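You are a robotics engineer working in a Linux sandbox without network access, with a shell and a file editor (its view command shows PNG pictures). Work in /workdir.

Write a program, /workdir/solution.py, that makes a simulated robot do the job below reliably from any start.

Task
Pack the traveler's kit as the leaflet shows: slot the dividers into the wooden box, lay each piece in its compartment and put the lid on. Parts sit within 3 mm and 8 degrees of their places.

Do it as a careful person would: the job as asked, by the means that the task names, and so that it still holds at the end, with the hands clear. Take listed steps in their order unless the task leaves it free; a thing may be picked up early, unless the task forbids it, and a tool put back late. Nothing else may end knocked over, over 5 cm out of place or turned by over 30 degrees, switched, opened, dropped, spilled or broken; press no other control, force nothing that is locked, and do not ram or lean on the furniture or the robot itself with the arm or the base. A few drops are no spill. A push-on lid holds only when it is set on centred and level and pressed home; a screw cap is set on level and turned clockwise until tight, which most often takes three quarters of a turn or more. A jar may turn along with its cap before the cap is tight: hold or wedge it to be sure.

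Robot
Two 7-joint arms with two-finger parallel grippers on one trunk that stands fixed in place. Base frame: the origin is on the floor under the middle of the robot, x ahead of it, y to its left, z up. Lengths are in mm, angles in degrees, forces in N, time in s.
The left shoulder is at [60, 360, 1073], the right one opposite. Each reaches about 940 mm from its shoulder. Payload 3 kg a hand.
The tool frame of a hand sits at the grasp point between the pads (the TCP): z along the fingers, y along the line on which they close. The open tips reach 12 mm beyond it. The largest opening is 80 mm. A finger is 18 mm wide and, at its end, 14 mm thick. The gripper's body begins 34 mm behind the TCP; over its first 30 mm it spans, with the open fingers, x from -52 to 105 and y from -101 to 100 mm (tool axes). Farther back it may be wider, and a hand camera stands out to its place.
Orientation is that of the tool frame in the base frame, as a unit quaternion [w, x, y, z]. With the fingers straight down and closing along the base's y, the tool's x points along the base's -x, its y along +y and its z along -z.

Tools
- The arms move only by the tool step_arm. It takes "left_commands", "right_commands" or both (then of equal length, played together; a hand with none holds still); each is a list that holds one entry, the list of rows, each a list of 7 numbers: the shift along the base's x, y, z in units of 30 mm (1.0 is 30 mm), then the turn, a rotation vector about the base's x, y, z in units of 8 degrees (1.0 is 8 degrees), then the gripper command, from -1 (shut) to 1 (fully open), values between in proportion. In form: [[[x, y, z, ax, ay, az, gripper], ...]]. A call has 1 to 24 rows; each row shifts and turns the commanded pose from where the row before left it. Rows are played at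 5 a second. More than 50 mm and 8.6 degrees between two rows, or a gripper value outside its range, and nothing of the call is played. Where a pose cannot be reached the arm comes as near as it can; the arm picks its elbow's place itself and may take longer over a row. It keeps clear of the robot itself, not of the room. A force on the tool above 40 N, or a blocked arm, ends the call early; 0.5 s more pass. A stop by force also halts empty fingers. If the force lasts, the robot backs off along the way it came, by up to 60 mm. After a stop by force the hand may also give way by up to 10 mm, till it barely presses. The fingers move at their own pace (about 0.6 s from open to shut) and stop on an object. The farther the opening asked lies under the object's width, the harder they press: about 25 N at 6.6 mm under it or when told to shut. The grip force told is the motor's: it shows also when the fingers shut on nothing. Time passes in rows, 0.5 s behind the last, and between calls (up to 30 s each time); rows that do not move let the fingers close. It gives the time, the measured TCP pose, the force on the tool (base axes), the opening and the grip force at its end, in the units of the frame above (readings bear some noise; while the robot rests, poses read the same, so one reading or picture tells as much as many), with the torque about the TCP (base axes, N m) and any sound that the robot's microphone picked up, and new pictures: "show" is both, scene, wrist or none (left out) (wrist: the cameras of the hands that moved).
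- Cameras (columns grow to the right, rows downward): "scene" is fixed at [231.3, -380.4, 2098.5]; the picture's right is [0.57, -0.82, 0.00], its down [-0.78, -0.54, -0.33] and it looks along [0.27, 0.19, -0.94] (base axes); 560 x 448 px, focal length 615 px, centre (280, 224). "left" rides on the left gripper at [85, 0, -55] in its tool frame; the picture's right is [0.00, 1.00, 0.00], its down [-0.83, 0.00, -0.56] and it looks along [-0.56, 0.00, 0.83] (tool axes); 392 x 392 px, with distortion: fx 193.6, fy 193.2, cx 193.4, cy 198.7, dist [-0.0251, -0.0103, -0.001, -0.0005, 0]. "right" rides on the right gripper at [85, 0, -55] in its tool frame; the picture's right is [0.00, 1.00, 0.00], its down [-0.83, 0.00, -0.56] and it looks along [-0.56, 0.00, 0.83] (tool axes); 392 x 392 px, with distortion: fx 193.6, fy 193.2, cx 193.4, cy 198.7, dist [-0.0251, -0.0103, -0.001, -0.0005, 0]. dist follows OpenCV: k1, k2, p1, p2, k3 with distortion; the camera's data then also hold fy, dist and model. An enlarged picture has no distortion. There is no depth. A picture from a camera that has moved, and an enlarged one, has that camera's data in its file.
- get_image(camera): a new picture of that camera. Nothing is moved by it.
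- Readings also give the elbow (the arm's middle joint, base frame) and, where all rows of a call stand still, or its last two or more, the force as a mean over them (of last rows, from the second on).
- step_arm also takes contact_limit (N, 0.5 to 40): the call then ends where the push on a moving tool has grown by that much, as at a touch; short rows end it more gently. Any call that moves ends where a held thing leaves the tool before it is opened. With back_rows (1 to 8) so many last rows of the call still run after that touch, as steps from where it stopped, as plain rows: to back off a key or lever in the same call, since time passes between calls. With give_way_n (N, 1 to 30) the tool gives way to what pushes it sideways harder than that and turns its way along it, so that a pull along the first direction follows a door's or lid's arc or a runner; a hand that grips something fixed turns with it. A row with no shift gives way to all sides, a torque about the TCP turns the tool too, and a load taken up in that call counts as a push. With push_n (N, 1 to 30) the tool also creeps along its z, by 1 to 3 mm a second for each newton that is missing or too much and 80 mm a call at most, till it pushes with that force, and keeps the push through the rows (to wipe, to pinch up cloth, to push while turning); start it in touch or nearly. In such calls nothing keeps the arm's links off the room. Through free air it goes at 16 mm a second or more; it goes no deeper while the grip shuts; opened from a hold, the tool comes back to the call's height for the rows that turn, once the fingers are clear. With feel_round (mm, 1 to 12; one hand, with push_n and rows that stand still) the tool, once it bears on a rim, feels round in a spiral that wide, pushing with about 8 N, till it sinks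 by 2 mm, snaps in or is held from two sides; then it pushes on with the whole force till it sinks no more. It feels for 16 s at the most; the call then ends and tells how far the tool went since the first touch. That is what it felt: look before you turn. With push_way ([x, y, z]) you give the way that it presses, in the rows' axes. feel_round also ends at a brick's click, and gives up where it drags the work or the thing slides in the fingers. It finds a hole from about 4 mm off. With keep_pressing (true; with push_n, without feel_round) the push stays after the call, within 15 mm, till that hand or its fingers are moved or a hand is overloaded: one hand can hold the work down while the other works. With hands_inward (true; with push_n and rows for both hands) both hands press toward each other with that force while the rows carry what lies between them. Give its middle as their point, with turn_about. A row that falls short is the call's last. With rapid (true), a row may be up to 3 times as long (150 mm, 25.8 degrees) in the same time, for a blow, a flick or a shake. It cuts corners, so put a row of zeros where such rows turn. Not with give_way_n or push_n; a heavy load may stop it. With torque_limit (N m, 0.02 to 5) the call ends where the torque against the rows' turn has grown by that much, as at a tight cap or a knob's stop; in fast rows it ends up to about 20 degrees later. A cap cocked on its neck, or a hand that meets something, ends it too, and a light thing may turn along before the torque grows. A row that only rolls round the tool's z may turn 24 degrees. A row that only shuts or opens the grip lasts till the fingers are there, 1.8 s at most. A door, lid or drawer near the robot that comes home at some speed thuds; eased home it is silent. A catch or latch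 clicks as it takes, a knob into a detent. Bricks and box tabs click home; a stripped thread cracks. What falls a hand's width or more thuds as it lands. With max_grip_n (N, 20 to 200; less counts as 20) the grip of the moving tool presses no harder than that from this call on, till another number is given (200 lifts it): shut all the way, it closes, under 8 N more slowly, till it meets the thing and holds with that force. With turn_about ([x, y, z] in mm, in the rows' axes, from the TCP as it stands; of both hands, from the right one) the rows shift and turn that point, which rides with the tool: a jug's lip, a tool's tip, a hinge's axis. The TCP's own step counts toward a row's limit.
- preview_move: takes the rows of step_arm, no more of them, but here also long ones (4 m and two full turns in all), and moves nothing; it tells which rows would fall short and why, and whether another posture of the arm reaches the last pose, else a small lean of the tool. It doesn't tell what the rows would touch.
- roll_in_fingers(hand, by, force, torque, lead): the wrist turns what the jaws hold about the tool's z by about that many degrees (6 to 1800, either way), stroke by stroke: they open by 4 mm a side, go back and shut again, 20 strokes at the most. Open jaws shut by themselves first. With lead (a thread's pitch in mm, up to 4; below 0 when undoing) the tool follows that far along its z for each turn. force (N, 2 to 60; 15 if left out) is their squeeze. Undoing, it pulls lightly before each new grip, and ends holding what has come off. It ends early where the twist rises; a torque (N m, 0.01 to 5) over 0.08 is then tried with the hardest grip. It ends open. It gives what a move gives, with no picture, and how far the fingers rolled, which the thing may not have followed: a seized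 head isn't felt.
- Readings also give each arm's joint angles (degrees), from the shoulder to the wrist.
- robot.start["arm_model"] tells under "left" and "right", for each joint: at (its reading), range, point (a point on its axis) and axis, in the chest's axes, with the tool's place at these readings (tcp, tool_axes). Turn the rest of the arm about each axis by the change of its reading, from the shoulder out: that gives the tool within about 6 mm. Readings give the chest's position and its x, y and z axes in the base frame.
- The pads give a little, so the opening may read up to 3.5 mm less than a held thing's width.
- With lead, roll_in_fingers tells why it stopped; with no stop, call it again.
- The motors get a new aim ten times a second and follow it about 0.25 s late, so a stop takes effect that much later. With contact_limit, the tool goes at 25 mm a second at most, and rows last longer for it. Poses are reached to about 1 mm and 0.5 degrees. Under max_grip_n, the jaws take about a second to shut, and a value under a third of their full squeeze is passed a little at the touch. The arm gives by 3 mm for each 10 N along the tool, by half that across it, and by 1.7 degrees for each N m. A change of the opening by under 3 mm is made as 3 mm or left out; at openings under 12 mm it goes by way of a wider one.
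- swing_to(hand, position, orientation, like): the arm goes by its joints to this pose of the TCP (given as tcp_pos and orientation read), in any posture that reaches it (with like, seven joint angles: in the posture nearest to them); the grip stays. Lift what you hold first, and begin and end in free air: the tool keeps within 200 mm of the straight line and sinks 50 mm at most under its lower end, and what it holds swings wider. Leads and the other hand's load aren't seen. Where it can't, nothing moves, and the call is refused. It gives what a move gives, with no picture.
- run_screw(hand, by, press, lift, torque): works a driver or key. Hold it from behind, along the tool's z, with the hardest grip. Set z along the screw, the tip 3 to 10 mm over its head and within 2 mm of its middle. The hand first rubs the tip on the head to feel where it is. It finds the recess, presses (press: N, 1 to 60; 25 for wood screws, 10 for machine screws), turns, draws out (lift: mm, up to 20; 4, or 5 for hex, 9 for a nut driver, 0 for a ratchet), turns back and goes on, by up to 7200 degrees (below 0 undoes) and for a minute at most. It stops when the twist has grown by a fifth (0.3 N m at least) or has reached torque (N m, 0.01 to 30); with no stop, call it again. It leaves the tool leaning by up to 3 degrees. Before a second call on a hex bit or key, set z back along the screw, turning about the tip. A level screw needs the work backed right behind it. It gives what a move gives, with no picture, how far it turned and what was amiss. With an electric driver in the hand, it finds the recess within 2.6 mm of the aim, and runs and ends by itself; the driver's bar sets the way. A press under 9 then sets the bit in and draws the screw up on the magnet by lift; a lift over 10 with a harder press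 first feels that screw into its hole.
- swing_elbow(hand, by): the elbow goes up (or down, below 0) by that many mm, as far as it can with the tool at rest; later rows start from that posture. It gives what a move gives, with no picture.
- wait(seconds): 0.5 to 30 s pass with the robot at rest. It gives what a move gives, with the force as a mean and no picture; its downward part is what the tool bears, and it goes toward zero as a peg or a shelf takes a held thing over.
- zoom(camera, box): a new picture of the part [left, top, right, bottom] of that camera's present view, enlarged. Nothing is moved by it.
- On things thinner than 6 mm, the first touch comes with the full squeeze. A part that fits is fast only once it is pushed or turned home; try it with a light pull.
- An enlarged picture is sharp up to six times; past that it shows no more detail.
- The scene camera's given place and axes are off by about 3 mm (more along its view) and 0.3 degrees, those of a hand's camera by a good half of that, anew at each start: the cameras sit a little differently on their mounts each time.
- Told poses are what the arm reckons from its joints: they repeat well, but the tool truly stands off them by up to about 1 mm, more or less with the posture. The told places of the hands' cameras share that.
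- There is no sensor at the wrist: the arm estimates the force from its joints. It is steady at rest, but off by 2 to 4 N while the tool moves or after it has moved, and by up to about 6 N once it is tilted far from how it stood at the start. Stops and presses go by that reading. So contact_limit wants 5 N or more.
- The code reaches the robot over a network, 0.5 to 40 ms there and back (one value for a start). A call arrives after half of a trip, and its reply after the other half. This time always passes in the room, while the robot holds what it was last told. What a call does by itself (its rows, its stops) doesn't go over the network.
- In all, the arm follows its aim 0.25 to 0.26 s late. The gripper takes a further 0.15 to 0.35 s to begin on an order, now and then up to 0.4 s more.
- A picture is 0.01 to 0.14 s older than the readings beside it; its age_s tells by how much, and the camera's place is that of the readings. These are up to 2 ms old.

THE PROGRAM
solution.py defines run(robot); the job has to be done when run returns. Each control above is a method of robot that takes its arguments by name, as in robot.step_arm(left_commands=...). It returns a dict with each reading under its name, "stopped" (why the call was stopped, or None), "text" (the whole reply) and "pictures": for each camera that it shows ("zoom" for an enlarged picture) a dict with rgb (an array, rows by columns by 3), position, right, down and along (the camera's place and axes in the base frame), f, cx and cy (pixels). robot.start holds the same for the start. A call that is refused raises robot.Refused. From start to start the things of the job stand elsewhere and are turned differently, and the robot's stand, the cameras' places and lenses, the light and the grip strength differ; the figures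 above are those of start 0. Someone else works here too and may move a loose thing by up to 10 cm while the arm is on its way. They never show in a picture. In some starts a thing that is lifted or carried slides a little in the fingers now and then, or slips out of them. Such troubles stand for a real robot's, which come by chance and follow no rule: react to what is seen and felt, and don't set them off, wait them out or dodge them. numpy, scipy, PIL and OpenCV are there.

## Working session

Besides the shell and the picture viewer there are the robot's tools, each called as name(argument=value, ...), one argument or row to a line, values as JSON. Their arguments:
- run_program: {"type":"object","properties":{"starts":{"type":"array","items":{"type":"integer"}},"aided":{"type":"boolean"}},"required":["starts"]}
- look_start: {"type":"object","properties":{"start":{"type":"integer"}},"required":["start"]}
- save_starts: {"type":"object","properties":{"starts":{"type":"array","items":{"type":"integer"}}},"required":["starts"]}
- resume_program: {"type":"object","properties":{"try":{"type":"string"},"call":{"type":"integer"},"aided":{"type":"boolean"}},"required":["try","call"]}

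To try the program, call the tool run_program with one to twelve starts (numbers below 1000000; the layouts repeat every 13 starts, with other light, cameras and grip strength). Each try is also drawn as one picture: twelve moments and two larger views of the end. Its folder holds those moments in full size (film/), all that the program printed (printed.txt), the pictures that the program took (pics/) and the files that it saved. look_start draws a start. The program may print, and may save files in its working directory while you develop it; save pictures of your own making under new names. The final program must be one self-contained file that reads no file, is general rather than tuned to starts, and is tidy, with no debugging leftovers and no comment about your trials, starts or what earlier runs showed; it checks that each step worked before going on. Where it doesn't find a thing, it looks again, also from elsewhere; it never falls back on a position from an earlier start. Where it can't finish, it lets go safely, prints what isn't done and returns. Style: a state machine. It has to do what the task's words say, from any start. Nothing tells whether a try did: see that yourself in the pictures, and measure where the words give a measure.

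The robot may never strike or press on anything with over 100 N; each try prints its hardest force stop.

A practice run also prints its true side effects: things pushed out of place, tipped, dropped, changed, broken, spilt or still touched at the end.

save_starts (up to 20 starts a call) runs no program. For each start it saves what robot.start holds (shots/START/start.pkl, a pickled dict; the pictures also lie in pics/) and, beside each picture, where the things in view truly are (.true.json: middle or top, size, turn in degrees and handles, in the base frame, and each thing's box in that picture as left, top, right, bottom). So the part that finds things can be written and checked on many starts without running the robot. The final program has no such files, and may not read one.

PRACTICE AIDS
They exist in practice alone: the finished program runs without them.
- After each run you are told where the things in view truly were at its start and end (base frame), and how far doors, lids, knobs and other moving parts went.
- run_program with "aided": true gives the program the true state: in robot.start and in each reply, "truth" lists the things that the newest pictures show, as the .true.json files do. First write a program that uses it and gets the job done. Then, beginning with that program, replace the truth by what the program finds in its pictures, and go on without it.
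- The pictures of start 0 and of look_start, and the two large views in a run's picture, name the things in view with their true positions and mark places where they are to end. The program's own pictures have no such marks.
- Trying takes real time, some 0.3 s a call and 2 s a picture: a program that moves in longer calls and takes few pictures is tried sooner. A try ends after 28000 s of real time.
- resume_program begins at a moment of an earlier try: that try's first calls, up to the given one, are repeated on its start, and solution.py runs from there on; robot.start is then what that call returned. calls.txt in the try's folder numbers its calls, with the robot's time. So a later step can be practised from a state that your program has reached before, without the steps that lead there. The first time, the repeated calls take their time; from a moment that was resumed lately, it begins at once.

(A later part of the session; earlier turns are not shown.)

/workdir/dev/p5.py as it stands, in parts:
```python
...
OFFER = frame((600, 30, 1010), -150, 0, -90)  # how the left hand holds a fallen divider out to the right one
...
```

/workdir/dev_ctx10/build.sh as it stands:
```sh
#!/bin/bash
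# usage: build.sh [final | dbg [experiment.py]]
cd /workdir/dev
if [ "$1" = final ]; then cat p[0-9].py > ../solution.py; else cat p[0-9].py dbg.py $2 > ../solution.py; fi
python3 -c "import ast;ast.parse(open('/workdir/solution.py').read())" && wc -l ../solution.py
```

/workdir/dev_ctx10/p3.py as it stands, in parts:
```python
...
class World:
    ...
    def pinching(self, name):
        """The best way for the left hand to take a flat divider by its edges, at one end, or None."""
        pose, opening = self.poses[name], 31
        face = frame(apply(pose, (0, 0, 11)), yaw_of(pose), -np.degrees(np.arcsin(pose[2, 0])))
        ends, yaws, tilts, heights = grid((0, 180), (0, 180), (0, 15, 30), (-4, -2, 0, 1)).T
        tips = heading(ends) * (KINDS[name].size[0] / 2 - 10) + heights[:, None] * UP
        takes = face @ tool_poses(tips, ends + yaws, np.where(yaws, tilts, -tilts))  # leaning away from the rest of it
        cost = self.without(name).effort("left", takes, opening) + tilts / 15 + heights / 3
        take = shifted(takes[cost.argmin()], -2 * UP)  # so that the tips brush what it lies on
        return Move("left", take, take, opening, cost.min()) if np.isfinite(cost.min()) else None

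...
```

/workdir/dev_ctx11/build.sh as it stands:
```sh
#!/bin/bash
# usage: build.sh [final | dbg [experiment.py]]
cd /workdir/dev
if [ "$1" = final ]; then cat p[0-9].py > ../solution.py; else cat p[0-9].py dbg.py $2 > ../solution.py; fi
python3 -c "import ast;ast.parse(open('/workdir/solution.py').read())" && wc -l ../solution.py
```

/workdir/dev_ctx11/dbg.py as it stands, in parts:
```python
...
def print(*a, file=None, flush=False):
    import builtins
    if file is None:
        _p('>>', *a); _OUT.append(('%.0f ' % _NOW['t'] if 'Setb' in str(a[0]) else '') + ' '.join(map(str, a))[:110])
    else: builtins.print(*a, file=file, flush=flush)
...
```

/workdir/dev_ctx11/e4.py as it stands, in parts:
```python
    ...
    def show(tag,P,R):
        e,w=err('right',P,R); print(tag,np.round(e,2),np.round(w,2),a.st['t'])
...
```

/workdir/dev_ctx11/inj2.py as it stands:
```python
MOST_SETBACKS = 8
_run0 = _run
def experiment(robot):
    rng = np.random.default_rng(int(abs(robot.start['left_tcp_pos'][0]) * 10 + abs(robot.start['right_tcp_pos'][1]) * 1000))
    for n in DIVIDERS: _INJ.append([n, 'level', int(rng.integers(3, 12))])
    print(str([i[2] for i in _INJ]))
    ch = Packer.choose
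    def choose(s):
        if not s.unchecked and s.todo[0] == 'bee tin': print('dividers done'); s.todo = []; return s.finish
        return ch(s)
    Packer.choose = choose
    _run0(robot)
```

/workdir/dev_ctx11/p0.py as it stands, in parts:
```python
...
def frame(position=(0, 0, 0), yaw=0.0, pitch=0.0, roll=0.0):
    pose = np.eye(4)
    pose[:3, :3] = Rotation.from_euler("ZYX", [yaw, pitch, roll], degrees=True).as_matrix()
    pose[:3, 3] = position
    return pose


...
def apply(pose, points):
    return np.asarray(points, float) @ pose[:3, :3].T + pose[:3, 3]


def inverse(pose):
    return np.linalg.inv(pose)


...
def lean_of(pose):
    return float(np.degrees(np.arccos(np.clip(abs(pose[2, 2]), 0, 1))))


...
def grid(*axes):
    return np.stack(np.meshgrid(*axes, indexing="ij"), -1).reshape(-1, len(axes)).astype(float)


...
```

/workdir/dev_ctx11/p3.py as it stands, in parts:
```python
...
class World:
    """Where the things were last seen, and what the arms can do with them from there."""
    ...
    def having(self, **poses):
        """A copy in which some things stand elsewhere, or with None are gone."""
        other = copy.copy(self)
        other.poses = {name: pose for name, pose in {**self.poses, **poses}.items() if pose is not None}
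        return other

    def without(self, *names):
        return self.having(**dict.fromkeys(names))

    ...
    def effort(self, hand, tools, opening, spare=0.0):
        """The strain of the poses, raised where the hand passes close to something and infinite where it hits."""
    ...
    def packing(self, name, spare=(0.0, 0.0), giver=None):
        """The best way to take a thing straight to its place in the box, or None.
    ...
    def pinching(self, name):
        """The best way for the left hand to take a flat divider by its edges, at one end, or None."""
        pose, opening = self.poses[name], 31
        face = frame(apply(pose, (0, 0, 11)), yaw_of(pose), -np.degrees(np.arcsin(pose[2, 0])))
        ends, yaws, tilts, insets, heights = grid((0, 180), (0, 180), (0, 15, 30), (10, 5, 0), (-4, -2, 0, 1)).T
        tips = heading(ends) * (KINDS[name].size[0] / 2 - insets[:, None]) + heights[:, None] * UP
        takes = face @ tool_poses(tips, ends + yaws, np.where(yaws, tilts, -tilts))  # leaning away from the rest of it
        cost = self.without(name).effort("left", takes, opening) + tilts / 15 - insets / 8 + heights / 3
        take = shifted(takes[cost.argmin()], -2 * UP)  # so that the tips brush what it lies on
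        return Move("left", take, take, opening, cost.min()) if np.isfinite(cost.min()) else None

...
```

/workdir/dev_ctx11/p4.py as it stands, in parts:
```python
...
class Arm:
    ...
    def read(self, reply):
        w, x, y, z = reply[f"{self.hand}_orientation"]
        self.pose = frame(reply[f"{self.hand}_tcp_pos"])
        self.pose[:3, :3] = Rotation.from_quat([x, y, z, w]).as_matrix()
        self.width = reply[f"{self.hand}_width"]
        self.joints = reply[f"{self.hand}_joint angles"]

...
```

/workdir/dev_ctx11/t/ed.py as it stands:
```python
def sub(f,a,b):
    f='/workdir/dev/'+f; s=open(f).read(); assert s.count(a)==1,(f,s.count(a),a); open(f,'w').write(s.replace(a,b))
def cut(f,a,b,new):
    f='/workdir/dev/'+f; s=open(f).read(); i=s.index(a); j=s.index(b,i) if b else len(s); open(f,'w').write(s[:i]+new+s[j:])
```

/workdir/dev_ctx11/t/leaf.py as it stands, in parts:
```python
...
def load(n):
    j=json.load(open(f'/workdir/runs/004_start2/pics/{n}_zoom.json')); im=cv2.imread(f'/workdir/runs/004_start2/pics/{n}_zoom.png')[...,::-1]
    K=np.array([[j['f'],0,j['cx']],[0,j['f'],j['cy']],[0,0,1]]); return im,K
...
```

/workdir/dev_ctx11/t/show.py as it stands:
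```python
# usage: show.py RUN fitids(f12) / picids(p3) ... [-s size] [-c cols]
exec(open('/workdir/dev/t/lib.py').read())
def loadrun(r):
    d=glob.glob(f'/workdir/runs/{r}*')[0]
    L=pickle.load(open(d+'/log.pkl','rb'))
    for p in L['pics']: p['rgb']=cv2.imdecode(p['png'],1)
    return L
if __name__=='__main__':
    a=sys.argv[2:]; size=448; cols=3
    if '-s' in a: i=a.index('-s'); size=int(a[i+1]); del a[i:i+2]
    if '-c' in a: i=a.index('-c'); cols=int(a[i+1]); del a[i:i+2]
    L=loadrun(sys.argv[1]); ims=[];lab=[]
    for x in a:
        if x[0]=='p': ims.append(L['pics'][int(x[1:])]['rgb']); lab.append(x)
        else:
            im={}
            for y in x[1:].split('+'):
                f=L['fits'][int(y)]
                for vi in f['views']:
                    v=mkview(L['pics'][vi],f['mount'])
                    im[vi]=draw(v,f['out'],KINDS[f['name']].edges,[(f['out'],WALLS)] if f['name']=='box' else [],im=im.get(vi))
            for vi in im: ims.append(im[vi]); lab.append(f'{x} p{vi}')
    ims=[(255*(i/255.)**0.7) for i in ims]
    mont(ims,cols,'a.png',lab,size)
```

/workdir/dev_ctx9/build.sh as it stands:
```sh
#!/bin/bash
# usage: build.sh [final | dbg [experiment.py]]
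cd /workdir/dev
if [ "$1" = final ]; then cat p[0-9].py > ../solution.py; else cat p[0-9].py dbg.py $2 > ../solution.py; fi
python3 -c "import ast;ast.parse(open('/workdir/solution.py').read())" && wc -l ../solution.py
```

View /workdir/view/a.png

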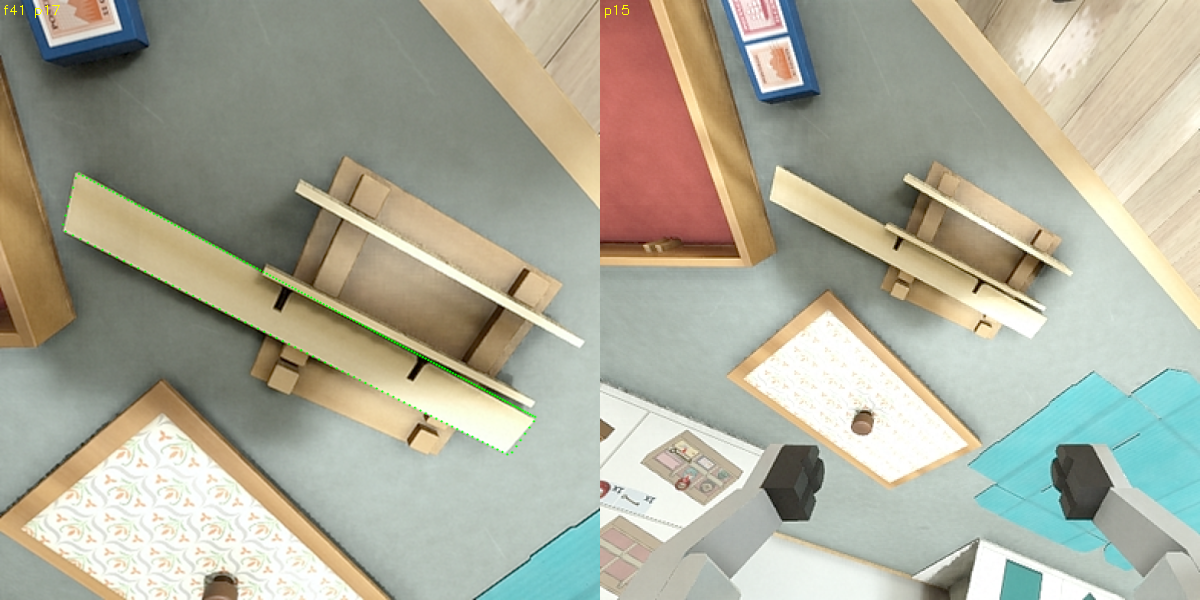

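```bash
cd /workdir; python3 - <<'E'
exec(open('/workdir/dev/t/ed.py').read())
sub('p3.py','''        ends, yaws, tilts, insets, heights = grid((0, 180), (0, 180), (0, 15, 30), (10, 5, 0), (-4, -2, 0, 1)).T
''','''        insets = (0, 5, 10, 25, 40, 55) if name == "long divider" else (0, 5, 10)  # the rest is for the other hand
        ends, yaws, tilts, insets, heights = grid((0, 180), (0, 180), (0, 15, 30), insets, (-4, -2, 0, 1)).T
''')
sub('p3.py','''        cost = self.without(name).effort("left", takes, opening) + tilts / 15 - insets / 8 + heights / 3
''','''        cost = self.without(name).effort("left", takes, opening) + tilts / 15 + heights / 3
        cost += np.maximum(10 - insets, 0) / 8 + insets / 80
''')
sub('p3.py','''by its edges, at one end, or None''','''by its edges, near one end, or None''')
sub('p3.py','''  # leaning away from the rest of it''','''  # leaning away from its middle''')
E
cat > /tmp/pin.py <<'E'
exec(open('/workdir/dev/t/show.py').read().split("\nif __name__")[0])
L=loadrun('048_start131'); f=L['rum'][0]
B={'near':frame((560,-150,740),180),'right':frame((720,-530,740),-90),'far':frame((945,-150,740),0)}
w=World(dict(f['poses']),B); w.poses['long divider']=L['fits'][42]['out']
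m=w.pinching('long divider'); print(m and (m.take[:3,3].round(),m.cost,lean_of(m.take),apply(inverse(w.poses['long divider']),m.take[:3,3]).round()))
held=inverse(m.take)@w.poses['long divider']
for r in 0,180:
    T=OFFER@frame(yaw=r); st=T@held
    if st[2,2]>0:
        k=w.having(**{'long divider':st}).packing('long divider',giver=T); print(r,k and (k.cost,apply(inverse(T),k.take[:3,3]).round()))
E
python3 /tmp/pin.py; awk 'length>120' dev/p?.py; dev/build.sh dbg inj2.py
```

```text
(array([670.,  27., 755.]), np.float64(-0.7988321103907963), 3.0388243440229346, array([72.,  6., 10.]))
0 (np.float64(0.35809857513205356), array([ 98., -12.,   8.]))
2379 ../solution.py
```

run_program(
  starts=[131,138,139,141],
  aided=true,
)

```text
start 131: the program ran to its end; ended at 546 s after 356 calls; force stops 0; side effects: none; picture: runs/049_start131/film.png
truly, at the start (base frame, mm): keepsake box middle [795.0, -131.0, 760.0], turned -92.0 degrees; long divider middle [671.0, 136.0, 755.0], turned -79.0 degrees; short divider middle [605.0, 123.0, 755.0], turned -79.0 degrees; short divider middle [638.0, 130.0, 755.0], turned -79.0 degrees; bee seal tin middle [896.0, -335.0, 748.0], turned 111.0 degrees; tree seal tin middle [833.0, -459.0, 748.0], turned 161.0 degrees; teal washi tape middle [913.0, -122.0, 747.0], turned 162.0 degrees; postage stamp box middle [613.0, -37.0, 748.0], turned -133.0 degrees; pink ticket bundle middle [627.0, -424.0, 748.0], turned 36.0 degrees; manila tag bundle middle [781.0, -364.0, 747.0], turned -44.0 degrees; red washi tape middle [600.0, -257.0, 747.0], turned -128.0 degrees; little brass key middle [671.0, -240.0, 753.0], turned -73.0 degrees; keepsake box lid middle [824.0, 148.0, 756.0], turned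 -105.0 degrees; key rest middle [670.0, -239.0, 745.0], turned -73.0 degrees; divider rest middle [638.0, 130.0, 746.0], turned -79.0 degrees; teal box inner wall middle [735.0, 327.0, 741.0], turned to -0.0 degrees (shut 90.0, open 0.0)
truly, at the end (base frame, mm): keepsake box middle [738.0, -131.0, 760.0], turned -52.0 degrees; long divider middle [738.0, -130.0, 756.0], turned -52.0 degrees; short divider middle [753.0, -149.0, 756.0], turned -142.0 degrees; short divider middle [711.0, -95.0, 756.0], turned -142.0 degrees; bee seal tin middle [896.0, -335.0, 748.0], turned 111.0 degrees; tree seal tin middle [833.0, -459.0, 748.0], turned 161.0 degrees; teal washi tape middle [913.0, -122.0, 747.0], turned 162.0 degrees; postage stamp box middle [613.0, -37.0, 748.0], turned -133.0 degrees; pink ticket bundle middle [627.0, -424.0, 748.0], turned 36.0 degrees; manila tag bundle middle [781.0, -364.0, 747.0], turned -44.0 degrees; red washi tape middle [600.0, -257.0, 747.0], turned -128.0 degrees; little brass key middle [671.0, -240.0, 753.0], turned -73.0 degrees; keepsake box lid middle [824.0, 148.0, 756.0], turned -105.0 degrees; key rest middle [670.0, -239.0, 745.0], turned -73.0 degrees; teal box left front ear middle [607.0, 387.0, 741.0], turned to -0.0 degrees (shut 90.0, open 0.0); teal box left side middle [606.0, 489.0, 741.0], turned to 0.0 degrees (shut 90.0, open 0.0)
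truly, parts that move: teal box inner wall turns from 90 (shut) to 0 (open) degrees: -0 at the start, -0 to -0 on the way, -0 at the end; teal box left front ear turns from 90 (shut) to 0 (open) degrees: -0 at the start, -0 to -0 on the way, -0 at the end; teal box left side turns from 90 (shut) to 0 (open) degrees: 0 at the start, 0 to 0 on the way, 0 at the end; teal box wall top turns from 90 (shut) to 0 (open) degrees: -0 at the start, -0 to -0 on the way, -0 at the end
[5, 4, 5]
125 Setback: the held thing slipped out of the fingers.
283 Setback: the held thing slipped out of the fingers.
397 Setback: the held thing slipped out of the fingers.
dividers done
pics 60 cpu 88

start 138: the program ran to its end; ended at 623 s after 396 calls; force stops 0; side effects: none; picture: runs/049_start138/film.png
truly, at the start (base frame, mm): keepsake box middle [813.0, -147.0, 760.0], turned -80.0 degrees; long divider middle [665.0, 130.0, 755.0], turned -90.0 degrees; short divider middle [597.0, 129.0, 755.0], turned -90.0 degrees; short divider middle [631.0, 129.0, 755.0], turned -90.0 degrees; bee seal tin middle [715.0, -478.0, 748.0], turned -172.0 degrees; tree seal tin middle [795.0, -369.0, 748.0], turned 5.0 degrees; teal washi tape middle [791.0, -434.0, 747.0], turned -143.0 degrees; postage stamp box middle [655.0, -57.0, 748.0], turned 104.0 degrees; pink ticket bundle middle [605.0, -291.0, 748.0], turned -173.0 degrees; manila tag bundle middle [930.0, -338.0, 747.0], turned 133.0 degrees; red washi tape middle [855.0, -444.0, 747.0], turned 23.0 degrees; little brass key middle [618.0, -169.0, 753.0], turned -98.0 degrees; keepsake box lid middle [805.0, 127.0, 756.0], turned -94.0 degrees; divider rest middle [631.0, 129.0, 746.0], turned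 -90.0 degrees; key rest middle [617.0, -168.0, 745.0], turned -98.0 degrees; teal box left front ear middle [607.0, 387.0, 741.0], turned to -0.0 degrees (shut 90.0, open 0.0)
truly, at the end (base frame, mm): keepsake box middle [766.0, -137.0, 760.0], turned -84.0 degrees; long divider middle [766.0, -137.0, 756.0], turned -84.0 degrees; short divider middle [768.0, -161.0, 756.0], turned -174.0 degrees; short divider middle [761.0, -92.0, 756.0], turned 6.0 degrees; bee seal tin middle [715.0, -478.0, 748.0], turned -172.0 degrees; tree seal tin middle [795.0, -369.0, 748.0], turned 5.0 degrees; teal washi tape middle [791.0, -434.0, 747.0], turned -143.0 degrees; postage stamp box middle [654.0, -57.0, 748.0], turned 104.0 degrees; pink ticket bundle middle [605.0, -291.0, 748.0], turned -173.0 degrees; manila tag bundle middle [930.0, -338.0, 747.0], turned 133.0 degrees; red washi tape middle [855.0, -444.0, 747.0], turned 23.0 degrees; little brass key middle [618.0, -169.0, 753.0], turned -98.0 degrees; keepsake box lid middle [805.0, 127.0, 756.0], turned -94.0 degrees; key rest middle [617.0, -168.0, 745.0], turned -98.0 degrees; teal box left front ear middle [607.0, 387.0, 741.0], turned to -0.0 degrees (shut 90.0, open 0.0); teal box left side middle [606.0, 489.0, 741.0], turned to 0.0 degrees (shut 90.0, open 0.0)
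truly, parts that move: teal box left front ear turns from 90 (shut) to 0 (open) degrees: -0 at the start, -0 to -0 on the way, -0 at the end; teal box left side turns from 90 (shut) to 0 (open) degrees: 0 at the start, 0 to 0 on the way, 0 at the end; teal box left back ear turns from 90 (shut) to 0 (open) degrees: 0 at the start, 0 to 0 on the way, 0 at the end; teal box inner wall turns from 90 (shut) to 0 (open) degrees: -0 at the start, -0 to -0 on the way, -0 at the end; teal box wall top turns from 90 (shut) to 0 (open) degrees: -0 at the start, -0 to -0 on the way, -0 at the end
[10, 4, 3]
113 Setback: the held thing slipped out of the fingers.
309 Setback: the held thing slipped out of the fingers.
467 Setback: the held thing slipped out of the fingers.
dividers done
pics 61 cpu 89

start 139: the program ran to its end; ended at 593 s after 391 calls; force stops 0; side effects: none; picture: runs/049_start139/film.png
truly, at the start (base frame, mm): keepsake box middle [778.0, -140.0, 760.0], turned 78.0 degrees; long divider middle [670.0, 150.0, 755.0], turned -97.0 degrees; short divider middle [602.0, 159.0, 755.0], turned -97.0 degrees; short divider middle [636.0, 155.0, 755.0], turned -97.0 degrees; bee seal tin middle [915.0, -200.0, 748.0], turned 169.0 degrees; tree seal tin middle [600.0, -487.0, 748.0], turned 44.0 degrees; teal washi tape middle [673.0, -336.0, 747.0], turned -7.0 degrees; postage stamp box middle [802.0, -320.0, 748.0], turned 177.0 degrees; pink ticket bundle middle [592.0, -380.0, 748.0], turned 179.0 degrees; manila tag bundle middle [900.0, -484.0, 747.0], turned -163.0 degrees; red washi tape middle [711.0, -440.0, 747.0], turned 116.0 degrees; little brass key middle [587.0, -82.0, 753.0], turned -78.0 degrees; keepsake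 box lid middle [805.0, 138.0, 756.0], turned -91.0 degrees; divider rest middle [636.0, 155.0, 746.0], turned -97.0 degrees; key rest middle [586.0, -81.0, 745.0], turned -78.0 degrees; teal box left front ear middle [607.0, 387.0, 741.0], turned to -0.0 degrees (shut 90.0, open 0.0)
truly, at the end (base frame, mm): keepsake box middle [746.0, -121.0, 760.0], turned 97.0 degrees; long divider middle [746.0, -121.0, 756.0], turned 97.0 degrees; short divider middle [743.0, -97.0, 756.0], turned -173.0 degrees; short divider middle [752.0, -165.0, 756.0], turned -173.0 degrees; bee seal tin middle [915.0, -200.0, 748.0], turned 169.0 degrees; tree seal tin middle [600.0, -487.0, 748.0], turned 44.0 degrees; teal washi tape middle [673.0, -336.0, 747.0], turned -7.0 degrees; postage stamp box middle [802.0, -320.0, 748.0], turned 177.0 degrees; pink ticket bundle middle [592.0, -380.0, 748.0], turned 179.0 degrees; manila tag bundle middle [900.0, -484.0, 747.0], turned -163.0 degrees; red washi tape middle [711.0, -440.0, 747.0], turned 116.0 degrees; little brass key middle [587.0, -82.0, 753.0], turned -78.0 degrees; keepsake box lid middle [805.0, 138.0, 756.0], turned -91.0 degrees; teal box left front ear middle [607.0, 387.0, 741.0], turned to -0.0 degrees (shut 90.0, open 0.0); teal box left side middle [606.0, 489.0, 741.0], turned to 0.0 degrees (shut 90.0, open 0.0); teal box left back ear middle [607.0, 590.0, 741.0], turned to 0.0 degrees (shut 90.0, open 0.0)
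truly, parts that move: teal box left front ear turns from 90 (shut) to 0 (open) degrees: -0 at the start, -0 to -0 on the way, -0 at the end; teal box left side turns from 90 (shut) to 0 (open) degrees: 0 at the start, 0 to 0 on the way, 0 at the end; teal box left back ear turns from 90 (shut) to 0 (open) degrees: 0 at the start, 0 to 0 on the way, 0 at the end; teal box inner wall turns from 90 (shut) to 0 (open) degrees: -0 at the start, -0 to -0 on the way, -0 at the end; teal box wall top turns from 90 (shut) to 0 (open) degrees: -0 at the start, -0 to -0 on the way, -0 at the end
[7, 5, 5]
109 Setback: the held thing slipped out of the fingers.
193 Setback: it found no way there; nothing moved.
391 Setback: the held thing slipped out of the fingers.
498 Setback: the held thing slipped out of the fingers.
dividers done
pics 65 cpu 96

start 141: the program ran to its end; ended at 513 s after 352 calls; force stops 0; side effects: none; picture: runs/049_start141/film.png
truly, at the start (base frame, mm): keepsake box middle [800.0, -153.0, 760.0], turned 43.0 degrees; long divider middle [637.0, 121.0, 755.0], turned -89.0 degrees; short divider middle [569.0, 120.0, 755.0], turned -89.0 degrees; short divider middle [603.0, 120.0, 755.0], turned -89.0 degrees; bee seal tin middle [570.0, -193.0, 748.0], turned -122.0 degrees; tree seal tin middle [805.0, -473.0, 748.0], turned 10.0 degrees; teal washi tape middle [684.0, -462.0, 747.0], turned -25.0 degrees; postage stamp box middle [651.0, -357.0, 748.0], turned 68.0 degrees; pink ticket bundle middle [609.0, -70.0, 748.0], turned 13.0 degrees; manila tag bundle middle [883.0, -423.0, 747.0], turned 5.0 degrees; red washi tape middle [842.0, -347.0, 747.0], turned -36.0 degrees; little brass key middle [631.0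, -161.0, 753.0], turned -90.0 degrees; keepsake box lid middle [810.0, 127.0, 756.0], turned -96.0 degrees; key rest middle [630.0, -160.0, 745.0], turned -90.0 degrees; divider rest middle [603.0, 120.0, 746.0], turned -89.0 degrees
truly, at the end (base frame, mm): keepsake box middle [760.0, -142.0, 760.0], turned 89.0 degrees; long divider middle [760.0, -143.0, 756.0], turned 89.0 degrees; short divider middle [761.0, -118.0, 756.0], turned 179.0 degrees; short divider middle [759.0, -187.0, 756.0], turned 179.0 degrees; bee seal tin middle [570.0, -193.0, 748.0], turned -122.0 degrees; tree seal tin middle [805.0, -473.0, 748.0], turned 10.0 degrees; teal washi tape middle [684.0, -462.0, 747.0], turned -25.0 degrees; postage stamp box middle [651.0, -357.0, 748.0], turned 68.0 degrees; pink ticket bundle middle [609.0, -70.0, 748.0], turned 13.0 degrees; manila tag bundle middle [883.0, -423.0, 747.0], turned 5.0 degrees; red washi tape middle [842.0, -347.0, 747.0], turned -36.0 degrees; little brass key middle [631.0, -161.0, 753.0], turned -90.0 degrees; keepsake box lid middle [810.0, 127.0, 756.0], turned -96.0 degrees; teal box left front ear middle [607.0, 387.0, 741.0], turned to -0.0 degrees (shut 90.0, open 0.0); teal box left side middle [606.0, 489.0, 741.0], turned to 0.0 degrees (shut 90.0, open 0.0); key rest middle [630.0, -160.0, 745.0], turned -90.0 degrees
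truly, parts that move: teal box left front ear turns from 90 (shut) to 0 (open) degrees: -0 at the start, -0 to -0 on the way, -0 at the end; teal box left side turns from 90 (shut) to 0 (open) degrees: 0 at the start, 0 to 0 on the way, 0 at the end; teal box left back ear turns from 90 (shut) to 0 (open) degrees: 0 at the start, 0 to 0 on the way, 0 at the end; teal box inner wall turns from 90 (shut) to 0 (open) degrees: -0 at the start, -0 to -0 on the way, -0 at the end; teal box wall top turns from 90 (shut) to 0 (open) degrees: -0 at the start, -0 to -0 on the way, -0 at the end
[6, 4, 5]
108 Setback: the held thing slipped out of the fingers.
178 Setback: the held thing slipped out of the fingers.
305 Setback: the held thing slipped out of the fingers.
417 Setback: the held thing slipped out of the fingers.
dividers done
pics 64 cpu 96
```

save_starts(
  starts=[160,161,162,163,164,165,166,167,168,169,170,171,172,173,174,175,176,177,178,179],
)

```text
shots/160: start.pkl, pics/000_scene.true.json, pics/000_right.true.json, pics/000_left.true.json
shots/161: start.pkl, pics/000_scene.true.json, pics/000_right.true.json, pics/000_left.true.json
shots/162: start.pkl, pics/000_scene.true.json, pics/000_right.true.json, pics/000_left.true.json
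shots/163: start.pkl, pics/000_scene.true.json, pics/000_right.true.json, pics/000_left.true.json
shots/164: start.pkl, pics/000_scene.true.json, pics/000_right.true.json, pics/000_left.true.json
shots/165: start.pkl, pics/000_scene.true.json, pics/000_right.true.json, pics/000_left.true.json
shots/166: start.pkl, pics/000_scene.true.json, pics/000_right.true.json, pics/000_left.true.json
shots/167: start.pkl, pics/000_scene.true.json, pics/000_right.true.json, pics/000_left.true.json
shots/168: start.pkl, pics/000_scene.true.json, pics/000_right.true.json, pics/000_left.true.json
shots/169: start.pkl, pics/000_scene.true.json, pics/000_right.true.json, pics/000_left.true.json
shots/170: start.pkl, pics/000_scene.true.json, pics/000_right.true.json, pics/000_left.true.json
shots/171: start.pkl, pics/000_scene.true.json, pics/000_right.true.json, pics/000_left.true.json
shots/172: start.pkl, pics/000_scene.true.json, pics/000_right.true.json, pics/000_left.true.json
shots/173: start.pkl, pics/000_scene.true.json, pics/000_right.true.json, pics/000_left.true.json
shots/174: start.pkl, pics/000_scene.true.json, pics/000_right.true.json, pics/000_left.true.json
shots/175: start.pkl, pics/000_scene.true.json, pics/000_right.true.json, pics/000_left.true.json
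shots/176: start.pkl, pics/000_scene.true.json, pics/000_right.true.json, pics/000_left.true.json
shots/177: start.pkl, pics/000_scene.true.json, pics/000_right.true.json, pics/000_left.true.json
shots/178: start.pkl, pics/000_scene.true.json, pics/000_right.true.json, pics/000_left.true.json
shots/179: start.pkl, pics/000_scene.true.json, pics/000_right.true.json, pics/000_left.true.json
```

save_starts(
  starts=[180,181,182,183,184,185,186,187,188,189,190,191,192,193,194,195,196,197,198,199],
)

```text
shots/180: start.pkl, pics/000_scene.true.json, pics/000_right.true.json, pics/000_left.true.json
shots/181: start.pkl, pics/000_scene.true.json, pics/000_right.true.json, pics/000_left.true.json
shots/182: start.pkl, pics/000_scene.true.json, pics/000_right.true.json, pics/000_left.true.json
shots/183: start.pkl, pics/000_scene.true.json, pics/000_right.true.json, pics/000_left.true.json
shots/184: start.pkl, pics/000_scene.true.json, pics/000_right.true.json, pics/000_left.true.json
shots/185: start.pkl, pics/000_scene.true.json, pics/000_right.true.json, pics/000_left.true.json
shots/186: start.pkl, pics/000_scene.true.json, pics/000_right.true.json, pics/000_left.true.json
shots/187: start.pkl, pics/000_scene.true.json, pics/000_right.true.json, pics/000_left.true.json
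shots/188: start.pkl, pics/000_scene.true.json, pics/000_right.true.json, pics/000_left.true.json
shots/189: start.pkl, pics/000_scene.true.json, pics/000_right.true.json, pics/000_left.true.json
shots/190: start.pkl, pics/000_scene.true.json, pics/000_right.true.json, pics/000_left.true.json
shots/191: start.pkl, pics/000_scene.true.json, pics/000_right.true.json, pics/000_left.true.json
shots/192: start.pkl, pics/000_scene.true.json, pics/000_right.true.json, pics/000_left.true.json
shots/193: start.pkl, pics/000_scene.true.json, pics/000_right.true.json, pics/000_left.true.json
shots/194: start.pkl, pics/000_scene.true.json, pics/000_right.true.json, pics/000_left.true.json
shots/195: start.pkl, pics/000_scene.true.json, pics/000_right.true.json, pics/000_left.true.json
shots/196: start.pkl, pics/000_scene.true.json, pics/000_right.true.json, pics/000_left.true.json
shots/197: start.pkl, pics/000_scene.true.json, pics/000_right.true.json, pics/000_left.true.json
shots/198: start.pkl, pics/000_scene.true.json, pics/000_right.true.json, pics/000_left.true.json
shots/199: start.pkl, pics/000_scene.true.json, pics/000_right.true.json, pics/000_left.true.json
```

save_starts(
  starts=[200,201,202,203,204,205,206,207,208,209,210,211,212,213,214,215,216,217,218,219],
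)

```text
shots/200: start.pkl, pics/000_scene.true.json, pics/000_right.true.json, pics/000_left.true.json
shots/201: start.pkl, pics/000_scene.true.json, pics/000_right.true.json, pics/000_left.true.json
shots/202: start.pkl, pics/000_scene.true.json, pics/000_right.true.json, pics/000_left.true.json
shots/203: start.pkl, pics/000_scene.true.json, pics/000_right.true.json, pics/000_left.true.json
shots/204: start.pkl, pics/000_scene.true.json, pics/000_right.true.json, pics/000_left.true.json
shots/205: start.pkl, pics/000_scene.true.json, pics/000_right.true.json, pics/000_left.true.json
shots/206: start.pkl, pics/000_scene.true.json, pics/000_right.true.json, pics/000_left.true.json
shots/207: start.pkl, pics/000_scene.true.json, pics/000_right.true.json, pics/000_left.true.json
shots/208: start.pkl, pics/000_scene.true.json, pics/000_right.true.json, pics/000_left.true.json
shots/209: start.pkl, pics/000_scene.true.json, pics/000_right.true.json, pics/000_left.true.json
shots/210: start.pkl, pics/000_scene.true.json, pics/000_right.true.json, pics/000_left.true.json
shots/211: start.pkl, pics/000_scene.true.json, pics/000_right.true.json, pics/000_left.true.json
shots/212: start.pkl, pics/000_scene.true.json, pics/000_right.true.json, pics/000_left.true.json
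shots/213: start.pkl, pics/000_scene.true.json, pics/000_right.true.json, pics/000_left.true.json
shots/214: start.pkl, pics/000_scene.true.json, pics/000_right.true.json, pics/000_left.true.json
shots/215: start.pkl, pics/000_scene.true.json, pics/000_right.true.json, pics/000_left.true.json
shots/216: start.pkl, pics/000_scene.true.json, pics/000_right.true.json, pics/000_left.true.json
shots/217: start.pkl, pics/000_scene.true.json, pics/000_right.true.json, pics/000_left.true.json
shots/218: start.pkl, pics/000_scene.true.json, pics/000_right.true.json, pics/000_left.true.json
shots/219: start.pkl, pics/000_scene.true.json, pics/000_right.true.json, pics/000_left.true.json
```

```bash
cd /workdir; cat > dev/t/scan.py <<'E'
import pickle,glob,cv2,numpy as np
R=[]
for f in glob.glob('/workdir/shots/*/start.pkl'):
    s=int(f.split('/')[-2]); D=pickle.load(open(f,'rb')); r=[s]
    for h in 'right','left':
        im=D['pictures'][h]['rgb'].astype(np.float32)
        L=np.log(cv2.GaussianBlur(im,(0,0),.7)+12); c=np.stack([L[...,0]-L[...,1],L[...,2]-L[...,1]],-1)[300:].reshape(-1,2)
        g=im.mean(2); hp=g-cv2.GaussianBlur(g,(0,0),1); lo=cv2.GaussianBlur(g,(0,0),1)-cv2.GaussianBlur(g,(0,0),2)
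        r+=[*np.median(c,0),np.median(g),np.median(np.abs(hp)),np.percentile(np.abs(hp),99.5)/np.percentile(np.abs(lo),99.5),(im.max(2)>250).mean()]
    R.append(r)
R=np.array(R); print(len(R))
for j,n in enumerate([h+' '+k for h in 'RL' for k in ('r-g','b-g','bright','noise','sharp','clipped')],1):
    o=np.argsort(R[:,j]); print(n.ljust(10),' '.join('%.2f@%d'%(R[i,j],R[i,0]) for i in o[:4]),'| med %.2f |'%np.median(R[:,j]),' '.join('%.2f@%d'%(R[i,j],R[i,0]) for i in o[-4:]))
E
python3 dev/t/scan.py
```

```text
100
R r-g      -0.13@199 -0.03@159 -0.03@218 -0.02@166 | med 0.05 | 0.12@0 0.13@164 0.13@171 0.24@191
R b-g      -0.21@191 -0.19@7 -0.19@171 -0.18@188 | med -0.10 | -0.03@19 -0.03@218 -0.02@162 -0.02@158
R bright   86.33@212 89.33@143 96.67@7 100.00@202 | med 127.83 | 152.33@149 155.67@213 157.00@167 162.00@148
R noise    0.54@212 0.57@153 0.57@4 0.58@216 | med 0.92 | 1.59@167 1.65@179 1.66@2 1.67@12
R sharp    0.69@193 0.70@180 0.72@14 0.72@187 | med 0.99 | 1.33@199 1.36@7 1.38@179 1.43@12
R clipped  0.00@158 0.00@212 0.00@5 0.00@163 | med 0.01 | 0.05@203 0.06@141 0.06@148 0.07@167
L r-g      -0.06@19 -0.03@148 -0.02@198 -0.01@166 | med 0.05 | 0.12@171 0.14@146 0.15@12 0.16@2
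L b-g      -0.21@171 -0.21@164 -0.19@202 -0.18@190 | med -0.10 | -0.03@11 -0.02@198 -0.02@162 -0.01@158
L bright   89.00@199 92.00@172 96.33@147 97.33@17 | med 126.67 | 157.33@209 157.67@148 159.67@142 163.33@213
L noise    0.58@217 0.58@17 0.59@155 0.61@145 | med 1.07 | 1.68@205 1.71@144 1.78@210 1.87@157
L sharp    0.71@206 0.72@162 0.72@8 0.73@2 | med 0.99 | 1.39@219 1.45@157 1.48@208 1.54@210
L clipped  0.00@3 0.00@181 0.00@147 0.00@17 | med 0.01 | 0.10@209 0.10@142 0.12@157 0.13@164
```

```bash
cd /workdir; dev/build.sh dbg; cat dev/t/endchk.py; head -c 600 dev/t/end033.txt; ls runs/049_start141
```

```text
2367 ../solution.py
# usage: endchk.py < lines "start box:x,y,yaw name:x,y,z,yaw ..."
import sys,numpy as np
P={'long':(0,0,756),'s':None,'bee':(-79.5,34.5,753),'tree':(-79.5,-34.5,753),'teal':(-10.5,34.5,752),'stamp':(-10.5,-34.5,753),'pink':(69,34.5,753),'manila':(69,-34.5,752),'red':(-10.5,34.5,767),'key':(70.2,-33.5,762),'lid':(0,0,790)}
for l in sys.stdin:
    w=l.split()
    if not w: continue
    d=[(x.split(':')[0],[float(v) for v in x.split(':')[1].split(',')]) for x in w[1:]]
    bx,by,byaw=d[0][1]; c,s=np.cos(np.radians(byaw)),np.sin(np.radians(byaw)); out=[]; worst=0; wa=0
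    for n,(x,y,z,yaw) in d[1:]:
        u,v=(x-bx)*c+(y-by)*s,(y-by)*c-(x-bx)*s
        t=P[n] or (min((-45,24),key=lambda a:abs(a-u)),0,756)
        e=np.linalg.norm([u-t[0],v-t[1],z-t[2]]); per=180 if n in('s','lid') else 360
        a=0 if n in('teal','red') else abs((yaw-byaw-(90 if n=='s' else 0)+per/2)%per-per/2)
        out.append(f'{n} {e:.1f}/{a:.0f}'); worst=max(worst,e); wa=max(wa,a)
    print(w[0],f'worst {worst:.1f} mm {wa:.0f} deg |',' '.join(out),'| unlisted:',[n for n in P if n not in dict(d)])
1001 box:739,-122,-89 long:739,-122,756,-89 s:738,-77,756,-179 s:739,-146,756,-179 bee:771,-42,753,-89 tree:703,-43,753,-90 teal:773,-111,752,0 stamp:705,-112,753,-89 red:773,-111,767,0 key:706,-192,762,-89 lid:739,-122,790,-89
1002 box:694,-125,-54 long:694,-125,756,-54 s:708,-144,756,-144 s:668,-88,756,-144 bee:678,-40,753,-54 teal:715,-96,752,0 stamp:660,-137,753,-54 manila:707,-201,752,-54 red:716,-96,767,0 key:707,-200,762,-54 lid:694,-124,790,-54
1003 box:742,-136,-90 long:742,-136,756,-90 s:742,-160,756,-180 s:742,-91,756,-180 bee:775,-57,753,-89 tree:707,-57,753,-90 teal:775,-125,752,0calls.txt
film
film.png
log.pkl
log.txt
pics
printed.txt
solution.py
```

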